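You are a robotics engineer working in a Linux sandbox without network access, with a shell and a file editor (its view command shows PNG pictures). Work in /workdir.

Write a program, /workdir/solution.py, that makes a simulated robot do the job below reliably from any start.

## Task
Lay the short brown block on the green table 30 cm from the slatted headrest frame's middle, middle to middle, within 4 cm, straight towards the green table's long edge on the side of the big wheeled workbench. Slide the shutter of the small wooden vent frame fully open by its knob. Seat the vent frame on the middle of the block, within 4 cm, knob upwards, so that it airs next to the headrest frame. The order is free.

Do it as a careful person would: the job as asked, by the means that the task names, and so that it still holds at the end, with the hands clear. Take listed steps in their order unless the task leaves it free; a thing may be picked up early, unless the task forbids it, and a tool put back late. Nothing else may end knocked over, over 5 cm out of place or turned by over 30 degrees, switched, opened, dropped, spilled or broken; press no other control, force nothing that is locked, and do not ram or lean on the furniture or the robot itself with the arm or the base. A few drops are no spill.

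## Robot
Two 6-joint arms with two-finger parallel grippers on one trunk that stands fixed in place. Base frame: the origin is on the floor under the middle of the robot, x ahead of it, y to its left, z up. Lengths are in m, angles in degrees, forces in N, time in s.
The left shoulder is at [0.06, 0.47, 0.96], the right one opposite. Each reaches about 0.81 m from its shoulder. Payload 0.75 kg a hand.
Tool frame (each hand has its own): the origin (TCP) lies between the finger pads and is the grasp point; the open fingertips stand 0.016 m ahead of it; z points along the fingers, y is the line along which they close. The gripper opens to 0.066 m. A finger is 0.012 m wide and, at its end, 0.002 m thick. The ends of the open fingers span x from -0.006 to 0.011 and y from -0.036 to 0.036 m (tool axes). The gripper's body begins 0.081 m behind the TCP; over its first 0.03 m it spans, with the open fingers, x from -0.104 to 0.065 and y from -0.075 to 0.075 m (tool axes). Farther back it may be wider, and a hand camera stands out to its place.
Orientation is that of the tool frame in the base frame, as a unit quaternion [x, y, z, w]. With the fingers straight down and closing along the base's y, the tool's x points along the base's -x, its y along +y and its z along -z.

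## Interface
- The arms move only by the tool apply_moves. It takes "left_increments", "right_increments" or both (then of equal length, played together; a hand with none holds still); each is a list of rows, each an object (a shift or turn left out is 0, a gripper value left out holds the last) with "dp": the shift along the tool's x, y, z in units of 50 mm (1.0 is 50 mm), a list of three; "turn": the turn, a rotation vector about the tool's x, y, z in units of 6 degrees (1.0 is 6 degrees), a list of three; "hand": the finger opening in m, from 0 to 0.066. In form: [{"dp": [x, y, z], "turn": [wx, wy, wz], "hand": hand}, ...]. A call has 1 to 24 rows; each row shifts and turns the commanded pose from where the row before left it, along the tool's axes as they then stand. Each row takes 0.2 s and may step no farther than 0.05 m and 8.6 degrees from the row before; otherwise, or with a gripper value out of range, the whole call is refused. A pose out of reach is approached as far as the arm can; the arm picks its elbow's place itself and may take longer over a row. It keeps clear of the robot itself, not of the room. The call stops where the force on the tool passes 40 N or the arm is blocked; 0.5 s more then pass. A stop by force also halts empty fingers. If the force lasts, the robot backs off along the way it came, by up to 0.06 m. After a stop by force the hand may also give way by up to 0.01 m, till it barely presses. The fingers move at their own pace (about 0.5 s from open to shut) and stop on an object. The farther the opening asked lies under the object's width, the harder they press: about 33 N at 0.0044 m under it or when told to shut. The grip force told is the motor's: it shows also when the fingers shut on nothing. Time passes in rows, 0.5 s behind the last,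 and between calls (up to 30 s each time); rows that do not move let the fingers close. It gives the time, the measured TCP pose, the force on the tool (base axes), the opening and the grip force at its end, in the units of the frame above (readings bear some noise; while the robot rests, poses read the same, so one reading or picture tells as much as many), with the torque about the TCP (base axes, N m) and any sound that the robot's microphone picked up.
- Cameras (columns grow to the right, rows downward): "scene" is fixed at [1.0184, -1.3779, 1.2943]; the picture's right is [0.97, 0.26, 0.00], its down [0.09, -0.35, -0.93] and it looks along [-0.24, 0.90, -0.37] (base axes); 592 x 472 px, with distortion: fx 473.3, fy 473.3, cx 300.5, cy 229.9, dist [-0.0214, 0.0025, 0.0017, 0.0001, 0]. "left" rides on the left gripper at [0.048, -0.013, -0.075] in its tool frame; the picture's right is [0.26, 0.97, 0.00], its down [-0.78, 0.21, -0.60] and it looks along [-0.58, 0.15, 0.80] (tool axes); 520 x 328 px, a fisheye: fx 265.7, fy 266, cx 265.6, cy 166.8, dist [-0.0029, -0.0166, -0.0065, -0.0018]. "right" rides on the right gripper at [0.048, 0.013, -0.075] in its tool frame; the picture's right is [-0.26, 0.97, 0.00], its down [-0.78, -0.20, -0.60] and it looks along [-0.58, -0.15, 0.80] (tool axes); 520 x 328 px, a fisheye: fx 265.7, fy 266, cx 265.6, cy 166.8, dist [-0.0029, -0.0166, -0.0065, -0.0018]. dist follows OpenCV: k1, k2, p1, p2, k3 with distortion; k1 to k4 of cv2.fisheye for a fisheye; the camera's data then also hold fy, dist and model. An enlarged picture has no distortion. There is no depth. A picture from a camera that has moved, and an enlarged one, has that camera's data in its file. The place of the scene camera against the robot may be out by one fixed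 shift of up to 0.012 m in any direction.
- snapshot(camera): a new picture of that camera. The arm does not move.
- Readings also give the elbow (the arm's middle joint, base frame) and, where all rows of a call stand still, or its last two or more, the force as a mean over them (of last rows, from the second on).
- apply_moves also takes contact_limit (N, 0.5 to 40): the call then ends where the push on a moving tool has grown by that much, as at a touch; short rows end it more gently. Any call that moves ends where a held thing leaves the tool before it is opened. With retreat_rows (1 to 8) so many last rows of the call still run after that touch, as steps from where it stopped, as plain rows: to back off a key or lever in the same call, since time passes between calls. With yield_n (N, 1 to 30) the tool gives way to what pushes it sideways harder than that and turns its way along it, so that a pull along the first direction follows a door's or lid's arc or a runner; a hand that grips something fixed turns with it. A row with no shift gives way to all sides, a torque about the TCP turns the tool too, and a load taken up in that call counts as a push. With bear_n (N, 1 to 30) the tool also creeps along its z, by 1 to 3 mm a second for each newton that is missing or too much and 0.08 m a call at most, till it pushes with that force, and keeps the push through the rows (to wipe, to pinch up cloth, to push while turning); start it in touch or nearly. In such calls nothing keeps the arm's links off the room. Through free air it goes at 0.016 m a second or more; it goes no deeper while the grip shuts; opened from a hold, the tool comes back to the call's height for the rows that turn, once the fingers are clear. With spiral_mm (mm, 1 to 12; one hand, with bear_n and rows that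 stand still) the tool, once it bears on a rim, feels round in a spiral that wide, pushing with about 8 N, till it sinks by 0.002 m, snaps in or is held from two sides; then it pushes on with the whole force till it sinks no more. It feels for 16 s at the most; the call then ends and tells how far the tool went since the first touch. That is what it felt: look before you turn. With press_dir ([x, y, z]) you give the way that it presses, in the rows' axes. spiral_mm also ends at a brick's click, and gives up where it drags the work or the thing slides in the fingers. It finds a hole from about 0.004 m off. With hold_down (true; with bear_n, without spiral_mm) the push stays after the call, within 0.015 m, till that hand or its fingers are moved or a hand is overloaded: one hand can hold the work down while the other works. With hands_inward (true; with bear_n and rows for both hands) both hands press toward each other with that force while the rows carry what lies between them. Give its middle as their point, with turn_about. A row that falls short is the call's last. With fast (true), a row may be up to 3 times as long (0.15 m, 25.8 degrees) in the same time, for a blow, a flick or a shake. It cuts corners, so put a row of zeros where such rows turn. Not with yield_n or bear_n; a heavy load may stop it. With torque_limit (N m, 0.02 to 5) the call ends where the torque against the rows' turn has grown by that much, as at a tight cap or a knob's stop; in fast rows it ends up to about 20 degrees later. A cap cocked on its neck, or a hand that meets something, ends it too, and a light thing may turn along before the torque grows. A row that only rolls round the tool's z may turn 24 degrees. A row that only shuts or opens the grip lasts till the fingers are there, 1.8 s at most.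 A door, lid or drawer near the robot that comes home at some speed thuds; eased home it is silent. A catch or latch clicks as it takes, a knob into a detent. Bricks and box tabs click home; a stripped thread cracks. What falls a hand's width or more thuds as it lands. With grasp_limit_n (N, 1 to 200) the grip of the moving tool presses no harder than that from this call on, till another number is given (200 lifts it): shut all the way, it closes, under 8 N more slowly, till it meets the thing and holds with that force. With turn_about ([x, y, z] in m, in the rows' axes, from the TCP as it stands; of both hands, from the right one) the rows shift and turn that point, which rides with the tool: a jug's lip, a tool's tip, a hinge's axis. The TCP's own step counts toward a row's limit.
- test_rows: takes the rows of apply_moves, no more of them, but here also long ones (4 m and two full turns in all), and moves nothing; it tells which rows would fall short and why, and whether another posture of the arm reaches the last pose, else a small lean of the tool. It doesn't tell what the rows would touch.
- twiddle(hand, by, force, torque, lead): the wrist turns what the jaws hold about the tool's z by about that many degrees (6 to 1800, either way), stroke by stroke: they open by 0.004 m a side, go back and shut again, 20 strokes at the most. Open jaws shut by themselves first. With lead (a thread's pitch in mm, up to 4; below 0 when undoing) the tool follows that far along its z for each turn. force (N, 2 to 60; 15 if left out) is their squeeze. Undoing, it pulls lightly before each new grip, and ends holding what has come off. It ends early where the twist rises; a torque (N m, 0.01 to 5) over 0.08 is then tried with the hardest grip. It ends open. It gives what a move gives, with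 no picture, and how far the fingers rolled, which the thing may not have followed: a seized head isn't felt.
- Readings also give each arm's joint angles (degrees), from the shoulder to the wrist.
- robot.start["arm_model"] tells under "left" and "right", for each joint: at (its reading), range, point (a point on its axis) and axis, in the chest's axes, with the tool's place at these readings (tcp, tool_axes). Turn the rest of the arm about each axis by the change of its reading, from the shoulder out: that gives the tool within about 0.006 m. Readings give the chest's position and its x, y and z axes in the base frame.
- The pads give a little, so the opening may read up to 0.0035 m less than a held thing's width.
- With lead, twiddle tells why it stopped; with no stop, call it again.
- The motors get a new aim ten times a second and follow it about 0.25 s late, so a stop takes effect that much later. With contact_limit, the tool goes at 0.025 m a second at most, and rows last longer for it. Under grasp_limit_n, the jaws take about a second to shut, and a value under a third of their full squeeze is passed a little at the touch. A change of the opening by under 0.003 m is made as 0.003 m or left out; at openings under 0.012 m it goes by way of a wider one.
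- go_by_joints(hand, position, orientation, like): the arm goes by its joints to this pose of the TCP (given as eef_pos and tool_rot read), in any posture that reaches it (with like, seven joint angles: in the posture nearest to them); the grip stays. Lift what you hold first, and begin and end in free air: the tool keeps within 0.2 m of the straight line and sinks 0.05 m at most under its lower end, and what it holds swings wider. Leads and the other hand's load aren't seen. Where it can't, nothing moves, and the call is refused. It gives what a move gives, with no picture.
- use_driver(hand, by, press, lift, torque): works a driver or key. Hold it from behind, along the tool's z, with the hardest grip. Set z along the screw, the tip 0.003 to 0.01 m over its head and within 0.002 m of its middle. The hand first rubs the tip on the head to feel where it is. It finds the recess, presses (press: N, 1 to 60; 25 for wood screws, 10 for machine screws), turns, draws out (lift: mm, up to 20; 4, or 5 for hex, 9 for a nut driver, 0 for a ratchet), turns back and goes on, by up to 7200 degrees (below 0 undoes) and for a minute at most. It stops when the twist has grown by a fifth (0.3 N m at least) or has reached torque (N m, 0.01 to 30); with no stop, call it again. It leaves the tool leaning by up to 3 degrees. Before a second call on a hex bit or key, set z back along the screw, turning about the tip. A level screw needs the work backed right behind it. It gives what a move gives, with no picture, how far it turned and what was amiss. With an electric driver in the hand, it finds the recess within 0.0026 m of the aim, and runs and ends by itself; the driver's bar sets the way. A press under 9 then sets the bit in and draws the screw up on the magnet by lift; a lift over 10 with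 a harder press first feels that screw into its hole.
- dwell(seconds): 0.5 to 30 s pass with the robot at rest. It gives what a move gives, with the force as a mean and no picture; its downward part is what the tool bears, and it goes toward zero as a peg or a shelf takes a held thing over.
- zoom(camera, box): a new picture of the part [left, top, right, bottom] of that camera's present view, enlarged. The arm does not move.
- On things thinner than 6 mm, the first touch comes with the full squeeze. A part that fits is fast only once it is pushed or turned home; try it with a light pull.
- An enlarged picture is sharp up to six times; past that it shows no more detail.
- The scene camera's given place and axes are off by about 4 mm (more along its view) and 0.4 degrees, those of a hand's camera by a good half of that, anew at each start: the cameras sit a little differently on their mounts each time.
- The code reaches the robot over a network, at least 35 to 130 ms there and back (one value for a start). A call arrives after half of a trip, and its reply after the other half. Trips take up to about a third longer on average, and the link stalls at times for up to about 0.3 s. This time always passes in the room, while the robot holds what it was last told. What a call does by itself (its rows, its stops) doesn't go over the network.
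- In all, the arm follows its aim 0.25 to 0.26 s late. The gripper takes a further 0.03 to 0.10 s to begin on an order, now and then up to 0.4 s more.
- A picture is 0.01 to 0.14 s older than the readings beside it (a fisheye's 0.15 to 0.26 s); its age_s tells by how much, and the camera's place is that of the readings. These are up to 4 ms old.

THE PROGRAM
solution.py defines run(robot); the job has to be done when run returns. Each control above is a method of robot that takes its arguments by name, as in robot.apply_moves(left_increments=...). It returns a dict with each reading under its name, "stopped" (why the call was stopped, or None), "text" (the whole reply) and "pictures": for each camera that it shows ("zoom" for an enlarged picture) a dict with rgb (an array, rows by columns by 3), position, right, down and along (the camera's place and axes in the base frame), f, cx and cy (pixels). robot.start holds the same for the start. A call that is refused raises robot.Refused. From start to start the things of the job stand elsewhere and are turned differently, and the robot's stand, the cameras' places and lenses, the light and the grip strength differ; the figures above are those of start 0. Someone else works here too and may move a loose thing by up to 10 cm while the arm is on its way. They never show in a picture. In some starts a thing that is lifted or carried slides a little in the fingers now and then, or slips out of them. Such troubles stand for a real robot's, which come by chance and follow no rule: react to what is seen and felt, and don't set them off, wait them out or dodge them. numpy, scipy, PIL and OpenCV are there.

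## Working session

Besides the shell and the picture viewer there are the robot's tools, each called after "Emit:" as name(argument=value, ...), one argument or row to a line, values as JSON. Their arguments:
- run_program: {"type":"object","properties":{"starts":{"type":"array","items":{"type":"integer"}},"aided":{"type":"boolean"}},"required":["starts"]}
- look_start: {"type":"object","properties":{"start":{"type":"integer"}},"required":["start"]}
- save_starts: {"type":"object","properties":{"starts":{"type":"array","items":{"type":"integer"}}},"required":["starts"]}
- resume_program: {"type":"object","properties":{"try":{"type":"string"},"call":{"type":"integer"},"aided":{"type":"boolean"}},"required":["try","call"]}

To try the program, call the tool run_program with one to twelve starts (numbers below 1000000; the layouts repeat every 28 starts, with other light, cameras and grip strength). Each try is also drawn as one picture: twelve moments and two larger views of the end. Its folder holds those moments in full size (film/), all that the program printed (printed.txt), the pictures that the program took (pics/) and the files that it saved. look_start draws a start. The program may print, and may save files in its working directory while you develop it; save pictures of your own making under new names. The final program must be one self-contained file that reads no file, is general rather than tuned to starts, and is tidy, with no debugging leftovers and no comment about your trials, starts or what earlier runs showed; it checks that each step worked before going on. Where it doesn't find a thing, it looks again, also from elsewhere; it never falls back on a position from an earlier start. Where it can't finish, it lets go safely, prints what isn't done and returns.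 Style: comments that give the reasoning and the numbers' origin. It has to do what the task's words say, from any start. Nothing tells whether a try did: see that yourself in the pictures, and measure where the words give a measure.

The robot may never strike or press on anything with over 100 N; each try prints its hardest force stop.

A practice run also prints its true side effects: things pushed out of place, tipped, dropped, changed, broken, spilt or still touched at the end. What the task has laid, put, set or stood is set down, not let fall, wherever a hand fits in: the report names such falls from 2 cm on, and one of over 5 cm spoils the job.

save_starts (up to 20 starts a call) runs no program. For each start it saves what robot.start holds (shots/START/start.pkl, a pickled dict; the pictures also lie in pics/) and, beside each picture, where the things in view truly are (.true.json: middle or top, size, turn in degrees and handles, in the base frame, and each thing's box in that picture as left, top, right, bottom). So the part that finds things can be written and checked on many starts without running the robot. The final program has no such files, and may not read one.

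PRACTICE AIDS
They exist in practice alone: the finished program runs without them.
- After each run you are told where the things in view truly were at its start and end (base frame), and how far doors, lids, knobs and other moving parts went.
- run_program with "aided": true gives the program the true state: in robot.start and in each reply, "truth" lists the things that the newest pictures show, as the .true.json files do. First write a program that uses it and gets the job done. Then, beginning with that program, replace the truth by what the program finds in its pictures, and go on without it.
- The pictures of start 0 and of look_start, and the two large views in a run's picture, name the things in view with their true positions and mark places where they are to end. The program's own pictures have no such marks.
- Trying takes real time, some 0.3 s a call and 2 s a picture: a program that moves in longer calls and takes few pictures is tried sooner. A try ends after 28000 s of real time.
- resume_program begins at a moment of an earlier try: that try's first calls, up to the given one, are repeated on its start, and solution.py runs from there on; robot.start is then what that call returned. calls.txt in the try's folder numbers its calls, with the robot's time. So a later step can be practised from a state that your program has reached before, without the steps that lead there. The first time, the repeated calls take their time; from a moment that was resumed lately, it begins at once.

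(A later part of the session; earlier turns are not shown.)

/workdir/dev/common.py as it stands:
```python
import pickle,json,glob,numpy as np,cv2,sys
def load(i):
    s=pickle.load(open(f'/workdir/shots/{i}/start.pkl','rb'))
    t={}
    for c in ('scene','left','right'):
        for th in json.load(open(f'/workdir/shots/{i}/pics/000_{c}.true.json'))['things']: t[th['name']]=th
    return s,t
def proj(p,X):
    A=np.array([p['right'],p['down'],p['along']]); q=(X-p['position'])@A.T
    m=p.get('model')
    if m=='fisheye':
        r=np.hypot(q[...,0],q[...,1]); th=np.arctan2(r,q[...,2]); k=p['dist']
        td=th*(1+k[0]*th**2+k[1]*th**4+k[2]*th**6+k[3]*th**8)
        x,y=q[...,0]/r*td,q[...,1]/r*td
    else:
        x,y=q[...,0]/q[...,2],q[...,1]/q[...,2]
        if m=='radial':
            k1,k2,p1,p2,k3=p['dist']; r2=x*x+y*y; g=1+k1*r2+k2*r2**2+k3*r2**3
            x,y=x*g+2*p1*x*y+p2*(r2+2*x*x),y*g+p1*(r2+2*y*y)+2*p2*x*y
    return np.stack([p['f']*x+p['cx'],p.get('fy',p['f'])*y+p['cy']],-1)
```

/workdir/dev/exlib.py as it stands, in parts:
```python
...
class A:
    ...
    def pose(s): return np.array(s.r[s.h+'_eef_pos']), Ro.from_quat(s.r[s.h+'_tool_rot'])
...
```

```bash
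cd /workdir/dev; cat > col.py <<'E'
from common import *
np.set_printoptions(precision=2,suppress=True,linewidth=190)
def ab(c):
    l=np.log(c.astype(float)+4); return np.stack([l[...,0]-l[...,1],l[...,1]-l[...,2]],-1)
def w(c): x=ab(c); return x[...,0]-0.5*x[...,1]
for i in range(28):
    s,t=load(i); p=s['pictures']['scene']; im=cv2.GaussianBlur(p['rgb'],(0,0),0.8)
    xs=np.arange(0.2,1.3,0.005); ys=np.arange(-0.7,0.3,0.005)
    if i in(2,15): ys=ys+0.5; xs=xs[:150]
    if i==19: ys=ys-0.4; xs=xs[:120]
    X=np.stack([*np.meshgrid(xs,ys,indexing='ij'),np.full((len(xs),len(ys)),0.715)],-1)
    uv=proj(p,X).astype(np.float32); o=cv2.remap(im,uv[...,0],uv[...,1],cv2.INTER_LINEAR).reshape(-1,3); o=o[o.sum(1)>0]
    wh=o[o.min(1)>np.percentile(o.min(1),94)]
    tb=o[(w(o)<w(wh).mean()-0.03)&(o.min(1)<wh.min(1).mean()*.8)&(o.max(1)>60)]
    b=t['seasoned sample']; y=np.radians(b['yaw']); P=np.array(b['centre'])+np.linspace(-.06,.06,20)[:,None]*[np.cos(y),np.sin(y),0]+[0,0,.005]
    u=proj(p,P).round().astype(int); bl=im[u[:,1],u[:,0]]
    out=f"{i:2d} white {np.median(wh,0)} {np.median(ab(wh),0)} tab {np.median(tb,0)} {np.median(ab(tb),0)} blk {np.median(bl,0)} {np.median(ab(bl),0)} w {np.median(w(bl))-w(wh).mean():.2f}"
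    for h in ('left','right'):
        im=s['pictures'][h]['rgb']; f=im[130:320,60:460].reshape(-1,3); f=f[(f.max(1)<80)&(f.max(1)>20)]
        out+=f" {h[0]} {np.median(f,0)} {ab(f.mean(0))}"
    if i%2==0 or i==19: print(out)
E
python3 col.py
```

```text
 0 white [235. 229. 214.] [0.03 0.07] tab [145. 142. 111.] [0.03 0.25] blk [186.5 157.  132.5] [0.17 0.16] w 0.10 l [36. 33. 30.] [0.07 0.1 ] r [37. 35. 32.] [0.05 0.08]
 2 white [248. 248. 240.] [0.   0.03] tab [144. 145. 116.] [0.01 0.23] blk [206.5 179.  157.5] [0.14 0.12] w 0.09 l [33. 29. 25.] [0.1  0.13] r [36. 33. 28.] [0.12 0.15]
 4 white [253. 249. 243.] [0.02 0.02] tab [173. 170. 148.] [0.02 0.14] blk [120.  98.  80.] [0.2  0.19] w 0.10 l [35. 38. 38.] [-0.05 -0.  ] r [38. 36. 35.] [0.04 0.03]
 6 white [234. 227. 209.] [0.03 0.08] tab [136. 131.  97.] [0.04 0.28] blk [171.5 141.5 116. ] [0.19 0.2 ] w 0.10 l [42. 39. 33.] [0.08 0.15] r [44. 40. 36.] [0.09 0.11]
 8 white [253. 251. 233.] [0.   0.07] tab [164. 158. 124.] [0.04 0.24] blk [217.  181.5 152. ] [0.17 0.17] w 0.11 l [45. 41. 36.] [0.07 0.11] r [39. 36. 32.] [0.09 0.1 ]
10 white [236. 229. 220.] [0.03 0.04] tab [139. 134. 101.] [0.04 0.27] blk [110.   87.   70.5] [0.22 0.21] w 0.11 l [39. 37. 34.] [0.06 0.07] r [28. 29. 28.] [-0.02  0.04]
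12 white [228. 222. 210.] [0.03 0.05] tab [137. 131.  98.] [0.04 0.27] blk [105.   81.5  64.5] [0.23 0.23] w 0.12 l [41. 39. 36.] [0.05 0.08] r [45. 41. 36.] [0.1 0.1]
14 white [224. 219. 213.] [0.02 0.03] tab [130. 127.  98.] [0.03 0.25] blk [169.  141.5 123.5] [0.17 0.13] w 0.10 l [38. 36. 35.] [0.04 0.03] r [38. 36. 33.] [0.06 0.09]
16 white [253. 253. 247.] [0.   0.02] tab [189. 183. 152.] [0.03 0.18] blk [173. 141. 118.] [0.2  0.17] w 0.12 l [43. 42. 38.] [0.02 0.1 ] r [35. 34. 32.] [0.02 0.08]
18 white [230. 214. 191.] [0.07 0.11] tab [133. 122.  85.] [0.08 0.34] blk [96. 74. 54.] [0.25 0.31] w 0.09 l [44. 40. 36.] [0.09 0.08] r [33. 29. 25.] [0.11 0.13]
19 white [240. 233. 222.] [0.03 0.05] tab [158. 156. 135.] [0.02 0.15] blk [105.  84.  67.] [0.21 0.21] w 0.10 l [50. 47. 40.] [0.07 0.14] r [48. 47. 43.] [0.03 0.07]
20 white [255. 255. 254.] [0. 0.] tab [169. 163. 121.] [0.04 0.29] blk [135.5 109.5  88. ] [0.2  0.22] w 0.10 l [38. 37. 32.] [0.04 0.11] r [35. 34. 31.] [0.04 0.11]
22 white [240. 226. 207.] [0.06 0.08] tab [134. 124.  88.] [0.08 0.33] blk [96.5 73.  54. ] [0.27 0.28] w 0.10 l [52. 50. 46.] [0.05 0.08] r [35. 32. 27.] [0.1  0.17]
24 white [213. 202. 188.] [0.05 0.07] tab [131. 125.  96.] [0.05 0.26] blk [104.5  83.   66. ] [0.22 0.23] w 0.09 l [31. 31. 28.] [0.02 0.1 ] r [40. 37. 34.] [0.07 0.1 ]
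26 white [248. 238. 219.] [0.04 0.08] tab [163. 155. 119.] [0.05 0.25] blk [112.   90.5  68. ] [0.21 0.28] w 0.07 l [48. 47. 43.] [0.03 0.08] r [53. 50. 45.] [0.07 0.09]
```

```bash
mkdir -p /workdir/parts; cd /workdir/parts; cat > 00_head.py <<'E'
"""Lay the block 30 cm beside the headrest, open the vent and seat it on the block."""
import cv2
import numpy as np
from scipy.spatial.transform import Rotation

E
cat > 10_geometry.py <<'E'

# ---------------------------------------------------------------- geometry

TABLE_Z = 0.70      # height of the table's top
UP = np.array([0.0, 0.0, 1.0])


def unit(v):
    return v / np.linalg.norm(v, axis=-1, keepdims=True)


def wrap(angle, period=360.0):
    return (angle + period / 2) % period - period / 2


def heading(yaw):
    """The level unit vector at this many degrees from the base's x."""
    return np.array([np.cos(np.radians(yaw)), np.sin(np.radians(yaw)), 0.0])


def bearing(v):
    return np.degrees(np.arctan2(v[1], v[0]))


def turn(axes, angles):
    return Rotation.from_euler(axes, angles, degrees=True).as_matrix()


def turn_vector(rot):
    """A rotation matrix as a rotation vector in degrees."""
    return Rotation.from_matrix(rot).as_rotvec(degrees=True)


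def turn_by(vector):
    return Rotation.from_rotvec(vector, degrees=True).as_matrix()


class Pose:
    """A place and a rotation; a * b chains them and a(points) maps points."""

    def __init__(self, pos=(0, 0, 0), rot=np.eye(3)):
        self.pos, self.rot = np.array(pos, float), np.array(rot, float)

    def __mul__(self, other):
        return Pose(self(other.pos), self.rot @ other.rot)

    def __call__(self, points):
        return np.asarray(points) @ self.rot.T + self.pos

    def inverse(self):
        return Pose(-self.rot.T @ self.pos, self.rot.T)

    def shifted(self, by):
        return Pose(self.pos + by, self.rot)

    def toward(self, other, share):
        return Pose(self.pos + share * (other.pos - self.pos),
                    turn_by(share * turn_vector(other.rot @ self.rot.T)) @ self.rot)

    @property
    def yaw(self):
        return bearing(self.rot[:, 0])

    @property
    def tilt(self):
        return np.degrees(np.arccos(np.clip(self.rot[2, 2], -1, 1)))


def lying(xy, yaw, z=TABLE_Z):
    return Pose([xy[0], xy[1], z], turn("z", yaw))


def apart(a, b):
    """The level distance between two points."""
    return float(np.hypot(a[0] - b[0], a[1] - b[1]))


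# -------------------------------------------------------------- the things
# Each thing is a set of boxes in its own frame, whose origin is the middle of
# its underside and whose x is its long axis. Sizes are those of the workpieces.

WOOD, WHITE, GROUND = 0, 1, 2
SIZE = {"block": (0.20, 0.06, 0.025), "vent": (0.26, 0.12, 0.028),
        "headrest": (0.30, 0.20, 0.044)}
TRAVEL = 0.115          # the shutter slides this far along the vent's x
SHUTTER_TOP = 0.024
KNOB_HEIGHT = 0.024
KNOB_WIDTH = 0.022
SHUTTER_BOX = 0         # the shutter's number among the vent's boxes


def knob_x(slide):
    return slide - TRAVEL / 2


def boxes_of(name, slide=0.0):
    """Rows of (x0, x1, y0, y1, z0, z1, material, rounding of the edges)."""
    if name == "block":
        rows = [(-0.1, 0.1, -0.03, 0.03, 0, 0.025, WOOD, 0.002)]
    elif name == "headrest":
        rows = [(-0.15, -0.12, -0.1, 0.1, 0, 0.044, WOOD, 0.003),
                (0.12, 0.15, -0.1, 0.1, 0, 0.044, WOOD, 0.003),
                (-0.12, 0.12, -0.1, 0.1, 0.004, 0.040, WOOD, 0.003)]
    else:
        k = knob_x(slide)
        rows = [(k - 0.06, k + 0.06, -0.045, 0.045, 0.014, SHUTTER_TOP, WOOD, 0.002),
                (-0.13, 0.13, 0.048, 0.06, 0.012, 0.028, WOOD, 0.002),      # rails
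                (-0.13, 0.13, -0.06, -0.048, 0.012, 0.028, WOOD, 0.002),
                (-0.13, 0.13, 0.04, 0.06, 0, 0.012, WHITE, 0.002),          # frame
                (-0.13, 0.13, -0.06, -0.04, 0, 0.012, WHITE, 0.002),
                (-0.13, -0.11, -0.06, 0.06, 0, 0.012, WHITE, 0.002),
                (0.0, 0.13, -0.06, 0.06, 0, 0.012, WHITE, 0.002),           # closed half
                (k - 0.01, k + 0.01, -0.01, 0.01, SHUTTER_TOP, SHUTTER_TOP + KNOB_HEIGHT, WOOD, 0.01)]
    return np.array(rows, float)


def first_hit(boxes, origin, directions):
    """The number of the box that each ray meets first, -1 for none."""
    d = np.where(np.abs(directions) < 1e-9, 1e-9, directions)[..., None, :]
    t0, t1 = (boxes[:, 0:6:2] - origin) / d, (boxes[:, 1:6:2] - origin) / d
    near, far = np.minimum(t0, t1).max(-1), np.maximum(t0, t1).min(-1)
    near[(near > far) | (far < 0)] = np.inf
    return np.where(np.isfinite(near.min(-1)), near.argmin(-1), -1)


def material_of(boxes, hit):
    return np.where(hit < 0, GROUND, boxes[hit, 6]).astype(int)


class Thing:
    """A thing as it was seen: its pose, the shutter's slide, the share of its
    outline that the picture bore out, and the share that was in view."""

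    def __init__(self, name, pose, slide=0.0, support=0.0, shown=0.0):
        self.name, self.pose, self.slide = name, pose, slide
        self.support, self.shown = support, shown

    def at(self, pose):
        return Thing(self.name, pose, self.slide, self.support, self.shown)

    @property
    def boxes(self):
        return boxes_of(self.name, self.slide)

    def corners(self):
        x, y, z = SIZE[self.name]
        return self.pose([(a * x / 2, b * y / 2, c * z)
                          for c in (0, 1) for a, b in ((-1, -1), (1, -1), (1, 1), (-1, 1))])

E
cat > 20_vision.py <<'E'

# ---------------------------------------------------------------- pictures

def chroma(rgb):
    """log(R/G) and log(G/B): they tell the materials apart in light and shade."""
    level = np.log(rgb + 4.0)
    return np.stack([level[..., 0] - level[..., 1], level[..., 1] - level[..., 2]], -1)


# Chroma of wood, white paint and the green top against neutral grey.
CHROMA = np.array([[0.19, 0.14], [0.0, 0.0], [0.0, 0.20]])


class View:
    """A picture and its camera. `camera` replaces the camera's given pose."""

    def __init__(self, picture, camera=None):
        axes = np.array([picture["right"], picture["down"], picture["along"]], float).T
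        self.camera = camera or Pose(picture["position"], Rotation.from_matrix(axes).as_matrix())
        self.focal = np.array([picture["f"], picture.get("fy", picture["f"])], float)
        self.centre = np.array([picture["cx"], picture["cy"]], float)
        self.model, self.dist = picture.get("model"), picture.get("dist")
        self.rgb = cv2.GaussianBlur(np.asarray(picture["rgb"], np.float32), (0, 0), 0.7)
        self.size = np.array(self.rgb.shape[1::-1])
        # The robot is dark grey; wood is coloured even in the shade.
        soft = cv2.GaussianBlur(self.rgb, (0, 0), 1.0)
        bright = soft.max(-1)
        grey = soft[..., 0] - soft[..., 2] < 0.22 * bright + 5
        dark = ((bright < 0.42 * np.percentile(bright, 75)) & grey).astype(np.uint8)
        self.robot = cv2.morphologyEx(dark, cv2.MORPH_OPEN, np.ones((7, 7), np.uint8))
        self.clear = 1.0 - cv2.dilate(self.robot, np.ones((5, 5), np.uint8)).astype(np.float32)

    def project(self, points):
        q = self.camera.inverse()(points)
        if self.model == "fisheye":
            r = np.maximum(np.hypot(q[..., 0], q[..., 1]), 1e-9)
            t = np.arctan2(r, q[..., 2])
            scale = t * np.polyval([*self.dist[3::-1], 1.0], t * t) / r
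            xy, valid = q[..., :2] * scale[..., None], t < 1.3
        else:
            xy = q[..., :2] / np.maximum(q[..., 2:], 1e-6)
            r2 = (xy ** 2).sum(-1)
            valid = (q[..., 2] > 0) & (r2 < 4)
            if self.dist is not None and len(self.dist) == 5:
                k1, k2, p1, p2, k3 = self.dist
                x, y, gain = xy[..., 0], xy[..., 1], np.polyval([k3, k2, k1, 1.0], r2)
                xy = np.stack([x * gain + 2 * p1 * x * y + p2 * (r2 + 2 * x * x),
                               y * gain + 2 * p2 * x * y + p1 * (r2 + 2 * y * y)], -1)
        return np.where(valid[..., None], xy * self.focal + self.centre, -1e4)

    def sample(self, pixels):
        """The colours at a grid of pixels, and whether the view there is clear."""
        grid = pixels.astype(np.float32)
        return (cv2.remap(self.rgb, grid, None, cv2.INTER_LINEAR),
                cv2.remap(self.clear, grid, None, cv2.INTER_LINEAR) > 0.99)

    def plan(self, middle, reach, z, step):
        """The level square round `middle` at height z, as seen from above:
        its points, colours and clear places."""
        ticks = np.arange(-round(reach / step), round(reach / step) + 1) * step
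        x, y = np.meshgrid(middle[0] + ticks, middle[1] + ticks, indexing="ij")
        points = np.stack([x, y, np.full_like(x, z)], -1)
        return (points, *self.sample(self.project(points)))


def woodiness(rgb, bias=0.0):
    """+1 on wood, -1 elsewhere. The measure reads 0.1 and more on the wood, 0 on
    white and less on the top, its tan stains included; `bias` is a colour cast."""
    ab = chroma(rgb)
    return np.tanh((ab[..., 0] - 0.5 * ab[..., 1] - 0.045 - bias) / 0.03)


def rough_matches(view, name, middle, reach, yaws, slides=(0.0,), z=TABLE_Z, others=()):
    """Slide the thing's pattern of wood over a plan view round `middle`.
    Returns (score, thing) for the best place of each yaw and slide, best first.
    What is hidden, or belongs to the things `others`, counts neither way."""
    step, top = 0.004, z + SIZE[name][2]
    half = np.hypot(*SIZE[name][:2]) / 2 + 0.07     # room for the flanks, seen aslant
    eye = view.camera.pos
    points, rgb, clear = view.plan(middle, round(reach / step) * step + half, top, step)
    for other in others:
        local = other.pose.inverse()
        clear &= first_hit(other.boxes, local(eye), local(points) - local(eye)) < 0
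    maps = [(woodiness(rgb, bias) * clear).astype(np.float32) for bias in (-0.025, 0.0, 0.025)]
    stencil = view.plan(middle, half, top, step)[0]
    offset = len(stencil) // 2
    found = []
    for yaw in yaws:
        local = lying(middle, yaw, z).inverse()
        for slide in slides:
            boxes = boxes_of(name, slide)
            material = material_of(boxes, first_hit(boxes, local(eye), local(stencil) - local(eye)))
            wood = material == WOOD
            rim = (cv2.dilate((material != GROUND).astype(np.uint8), np.ones((9, 9))) > 0) & ~wood
            pattern = (wood / (2 * wood.sum()) - rim / (2 * rim.sum())).astype(np.float32)
            score = np.max([cv2.matchTemplate(m, pattern, cv2.TM_CCORR) for m in maps], 0)
            i, j = np.unravel_index(score.argmax(), score.shape)
            found.append((float(score[i, j]),
                          Thing(name, lying(points[i + offset, j + offset], yaw, z), slide)))
    return sorted(found, key=lambda match: -match[0])


def outline(thing, eye, spacing=0.004):
    """Points, in the thing's frame, at which one material ends against another
    as seen from `eye`. With them: the outward normals, the edges' directions,
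    the materials inside and outside, and whether they ride on the shutter."""
    boxes, eye = thing.boxes, thing.pose.inverse()(eye)
    parts = []
    for number, box in enumerate(boxes):
        low, high, rounding = box[0:6:2], box[1:6:2], box[7]
        if rounding > 0.005:        # the knob is round and only hides things
            continue
        for along in range(3):
            a, b = (along + 1) % 3, (along + 2) % 3
            for sign_a, sign_b in ((-1, -1), (-1, 1), (1, -1), (1, 1)):
                corner, outward = np.zeros(3), np.zeros(3)
                corner[a], corner[b] = (low, high)[sign_a > 0][a], (low, high)[sign_b > 0][b]
                outward[a], outward[b] = sign_a, sign_b
                facing = (eye - corner) * outward > 0
                if facing[a] == facing[b]:
                    continue
                count = max(int((high[along] - low[along]) / spacing), 1)
                points = np.tile(corner - rounding * outward, (count, 1))
                points[:, along] = np.linspace(low[along], high[along], count + 2)[1:-1]
                tangent = np.tile(np.eye(3)[along], (count, 1))
                normal = unit(np.cross(tangent, points - eye))
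                normal *= np.sign(normal @ outward)[:, None]
                parts.append((points + rounding * normal, normal, tangent, np.full(count, number)))
    points, normal, tangent, number = (np.concatenate(column) for column in zip(*parts))
    inner = first_hit(boxes, eye, points - 0.002 * normal - eye)
    outside = material_of(boxes, first_hit(boxes, eye, points + 0.002 * normal - eye))
    inside = material_of(boxes, inner)
    keep = (inner == number) & (inside != outside) & ~((inside == WHITE) & (outside == WOOD))
    rides = (number == SHUTTER_BOX) & (thing.name == "vent")
    return [column[keep] for column in (points, normal, tangent, inside, outside, rides)]


def profiles(view, points, normal, tangent, reach):
    """The colours across edges, `reach` pixels either way. Returns the edges'
    pixels, their normals in the picture, the colours and the clear places."""
    pixel = view.project(points)
    along = unit(view.project(points + 1e-4 * tangent) - pixel + 1e-9)
    across = np.stack([-along[:, 1], along[:, 0]], -1)
    across *= np.sign(((view.project(points + 1e-4 * normal) - pixel) * across).sum(-1))[:, None]
    line = pixel[:, None] + np.arange(-reach, reach + 1)[:, None] * across[:, None]
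    strips = [view.sample(line + k * along[:, None]) for k in (-1.5, 0, 1.5)]
    return pixel, across, np.mean([s[0] for s in strips], 0), np.all([s[1] for s in strips], 0)


def peak(values):
    """The place of each row's greatest value, between the samples, from the row's middle."""
    rows, best = np.arange(len(values)), values[:, 1:-1].argmax(1) + 1
    before, at, after = (values[rows, best + k] for k in (-1, 0, 1))
    fine = np.clip(0.5 * (before - after) / np.minimum(before - 2 * at + after, -1e-9), -0.5, 0.5)
    return best + fine - values.shape[1] // 2, best


def find_edges(view, points, normal, tangent, inside, outside, reach):
    """Seek each outline point's edge along its normal. Returns the pixels, the
    normals, the edges' offsets, their strength (0 to 1) and which are in view."""
    pixel, across, rgb, clear = profiles(view, points, normal, tangent, reach + 4)
    change = CHROMA[outside] - CHROMA[inside]
    level = (chroma(rgb) * change[:, None]).sum(-1) / (change ** 2).sum(-1)[:, None]
    n = 2 * reach + 1
    window = [slice(k, k + n) for k in range(9)]
    step = (sum(level[:, w] for w in window[6:]) - sum(level[:, w] for w in window[:3])) / 3
    free = np.all([clear[:, w] for w in window], 0)
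    strength = np.clip(step / 0.6, 0, 1) * free
    # Chroma tells which edge is meant; the sharper change of colour tells where it is.
    sharp = np.linalg.norm(rgb[:, window[5]] - rgb[:, window[3]], axis=-1) / 60
    slope = np.clip(level[:, window[5]] - level[:, window[3]], 0, None) / 0.4
    nearness = np.exp(-0.5 * (np.arange(-reach, reach + 1) / reach) ** 2)
    offset, best = peak(strength * (0.5 + np.tanh(sharp) + np.tanh(slope)) * nearness)
    return pixel, across, offset, strength[np.arange(len(best)), best], free[:, reach]


def solve_offsets(pixels_at, pixel, across, offset, weight, prior, spread, tolerance):
    """The change of parameters that moves the points onto their edges: robust
    least squares, with each parameter held to `prior` by its `spread`."""
    steps = np.diag(spread * 1e-3)
    jacobian = np.stack([((pixels_at(s) - pixel) * across).sum(-1) * 1e3 for s in steps], -1)
    jacobian[np.abs(jacobian).max(1) > 1e5] = 0     # points that leave the lens's field
    change = np.zeros(len(spread))
    for scale in tolerance * np.array([4, 2, 1, 1, 1]):
        w = weight / (1 + ((offset - jacobian @ change) / scale) ** 2) ** 2
        # Neighbouring points err alike: together they count like points 3 px uncertain.
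        w = w / max(3.0, tolerance) ** 2
        change = np.linalg.solve(jacobian.T @ (w[:, None] * jacobian) + np.eye(len(spread)),
                                 jacobian.T @ (w * offset) + prior / spread)
    return change * spread


def fit(view, start, pivot, lean, rise, reaches=(0.014, 0.008, 0.004, 0.003, 0.002)):
    """Fit a thing's outline to the picture's edges, beginning at `start`.
    It may shift and turn freely on its plane, seem to lean about `pivot` by
    some `lean` degrees, and lie higher or lower by some `rise`."""
    spread = np.array([0.03, 0.03, rise, lean, lean, 10.0, 0.02])

    def placed(p):
        level = Pose(start.pose.pos + p[:3], turn("z", p[5]) @ start.pose.rot)
        rot = turn_by([p[3], p[4], 0])
        return Thing(start.name, Pose(pivot - rot @ pivot, rot) * level,
                     float(np.clip(start.slide + p[6], -0.005, TRAVEL + 0.005)))

    params, thing = np.zeros(7), placed(np.zeros(7))
    scale = view.focal[0] / np.linalg.norm(start.pose.pos - view.camera.pos)
    for reach in reaches:
        points, normal, tangent, inside, outside, rides = outline(thing, view.camera.pos)
        rot, span = thing.pose.rot, int(np.clip(reach * scale, 3, 40))
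        pixel, across, offset, strength, shown = find_edges(
            view, thing.pose(points), normal @ rot.T, tangent @ rot.T, inside, outside, span)
        weight = np.where(strength > 0.4, strength, 0) * np.where(inside == WHITE, 0.4, 1)
        params = params + solve_offsets(
            lambda d: view.project(placed(params + d).pose(points + np.outer(rides, [d[6], 0, 0]))),
            pixel, across, offset, weight, -params, spread, max(span / 5, 1.0))
        thing = placed(params)
    borne = shown & (strength > 0.4) & (np.abs(offset) < max(1.5, 0.0012 * scale))
    thing.support, thing.shown = borne.sum() / max(shown.sum(), 1), shown.mean()
    return thing

E
cd ../dev; cat > lib.py <<'E'
import glob,pickle,json,sys,time
for f in sorted(glob.glob('/workdir/parts/*.py')): exec(compile(open(f).read(),f,'exec'))
np.set_printoptions(precision=3,suppress=True,linewidth=190)
from common import load
NM={'seasoned sample':'block','sliding vent':'vent','cabin headrest':'headrest'}
def true_thing(t,name):
    k=[a for a,b in NM.items() if b==name][0]
    if k not in t: return None
    return Thing(name,lying(t[k]['centre'],t[k]['yaw']),t['second vent shutter']['now'] if name=='vent' else 0)
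def draw(view,things,scale=1,color=(0,0,255),im=None):
    if im is None:
        im=cv2.resize(np.clip(view.rgb,0,255).astype(np.uint8)[:,:,::-1],None,fx=scale,fy=scale,interpolation=cv2.INTER_CUBIC)
    for th in things:
        pts=outline(th,view.camera.pos)[0]
        for u in view.project(th.pose(pts)):
            if abs(u).max()<3000: cv2.circle(im,(int(((u[0]+.5)*scale-.5)*16),int(((u[1]+.5)*scale-.5)*16)),16,color,-1,cv2.LINE_AA,4)
    return im
def sheet(ims,cols,path,size=None):
    if size: ims=[cv2.resize(i,size,interpolation=cv2.INTER_AREA) for i in ims]
    ims=list(ims)+[ims[0]*0]*(-len(ims)%cols)
    cv2.imwrite(path,np.vstack([np.hstack(ims[k:k+cols]) for k in range(0,len(ims),cols)]))
E
cat > t1.py <<'E'
from lib import *
ims=[]
for i in (0,4,5,8,13,20):
    d=pickle.load(open(f'../runs/009_start{i}/log.pkl','rb'))
    for x in d['data']:
        if x['kind']!='zoom': continue
        n=NM[x['name']]; T=true_thing(d['truth'],n); v=View(x['pic']); t0=time.time()
        m=rough_matches(v,n,T.pose.pos,0.06,T.pose.yaw+np.arange(-12,13,4)+1)
        t1=time.time()
        f=fit(v,m[0][1],m[0][1].pose.pos,0.4,0.012)
        print(i,n,'rough %.2f'%m[0][0],(m[0][1].pose.pos-T.pose.pos)*1000,'fit',((f.pose.pos-T.pose.pos)*1000).round(1),'yaw %.1f tilt %.1f slide %.1f sup %.2f %.2f'%(wrap(f.pose.yaw-T.pose.yaw),f.pose.tilt,f.slide*1000,f.support,f.shown),'%.2f %.2f'%(t1-t0,time.time()-t1))
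        if i in (0,8): ims.append(draw(v,[f]))
sheet(ims,3,'../view/a.png',(592,472))
E
python3 t1.py
```

```text
0 block rough 0.92 [16. 12.  0.] fit [17.8  7.1  1.5] yaw -0.1 tilt 0.2 slide 0.0 sup 1.00 1.00 0.05 0.03
0 vent rough 0.87 [20.  4.  0.] fit [14.4 15.6 -3.5] yaw 0.5 tilt 0.3 slide -3.1 sup 1.00 1.00 0.17 0.07
0 headrest rough 0.94 [16.  8.  0.] fit [17.   7.7 -0.2] yaw 0.2 tilt 0.3 slide 0.0 sup 0.92 0.98 0.13 0.05
4 block rough 0.86 [ 20. -32.   0.] fit [ 3.8  3.  13.4] yaw -0.4 tilt 0.2 slide 0.0 sup 1.00 1.00 0.05 0.02
4 vent rough 0.87 [  8. -20.   0.] fit [ 1.8 -0.3 10.6] yaw 0.3 tilt 0.2 slide 0.7 sup 0.88 1.00 0.17 0.07
4 headrest rough 0.68 [ 16. -44.   0.] fit [ 4.9  1.  14.1] yaw 0.4 tilt 0.3 slide 0.0 sup 0.97 0.87 0.13 0.05
5 block rough 0.92 [-20.   8.   0.] fit [-6.6 16.2  8. ] yaw 0.5 tilt 0.3 slide 0.0 sup 0.96 1.00 0.05 0.03
5 vent rough 0.89 [-24.  12.   0.] fit [-8.6 16.3 10. ] yaw 0.1 tilt 0.2 slide -4.1 sup 0.81 1.00 0.17 0.08
5 headrest rough 0.87 [-20.   4.   0.] fit [-7.8 13.4  7.1] yaw -0.3 tilt 0.7 slide 0.0 sup 0.90 0.94 0.13 0.05
8 block rough 0.78 [ 4. 16.  0.] fit [ 0.3  9.6 -4.1] yaw 0.7 tilt 0.2 slide 0.0 sup 0.95 1.00 0.05 0.03
8 vent rough 0.82 [ 0. 20.  0.] fit [-1.9  3.6 -5.2] yaw 0.6 tilt 0.2 slide 4.3 sup 0.84 1.00 0.16 0.07
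8 headrest rough 0.89 [ 4. 32.  0.] fit [ 0.8 13.4 -5.7] yaw -0.1 tilt 0.2 slide 0.0 sup 0.95 1.00 0.12 0.04
13 block rough 0.94 [-12.   8.   0.] fit [-8.8  3.   3.4] yaw 0.5 tilt 0.1 slide 0.0 sup 1.00 1.00 0.03 0.02
13 vent rough 0.87 [-12.  12.   0.] fit [-13.5   8.6   1.8] yaw -0.1 tilt 0.1 slide -5.0 sup 0.94 1.00 0.17 0.07
13 headrest rough 0.94 [-12.   8.   0.] fit [-5.7  0.7  5. ] yaw 0.3 tilt 0.1 slide 0.0 sup 0.95 1.00 0.13 0.05
20 block rough 0.72 [-36.  12.   0.] fit [ 4.7 -1.9 12.8] yaw 0.2 tilt 0.1 slide 0.0 sup 0.85 1.00 0.05 0.04
20 vent rough 0.60 [-44.  20.   0.] fit [-10.6   4.4   9.6] yaw 0.2 tilt 0.2 slide -4.2 sup 0.72 0.87 0.18 0.08
20 headrest rough 0.85 [-44.   0.   0.] fit [ 4.8 -2.7 10.7] yaw 0.1 tilt 0.3 slide 0.0 sup 0.95 1.00 0.13 0.06
```

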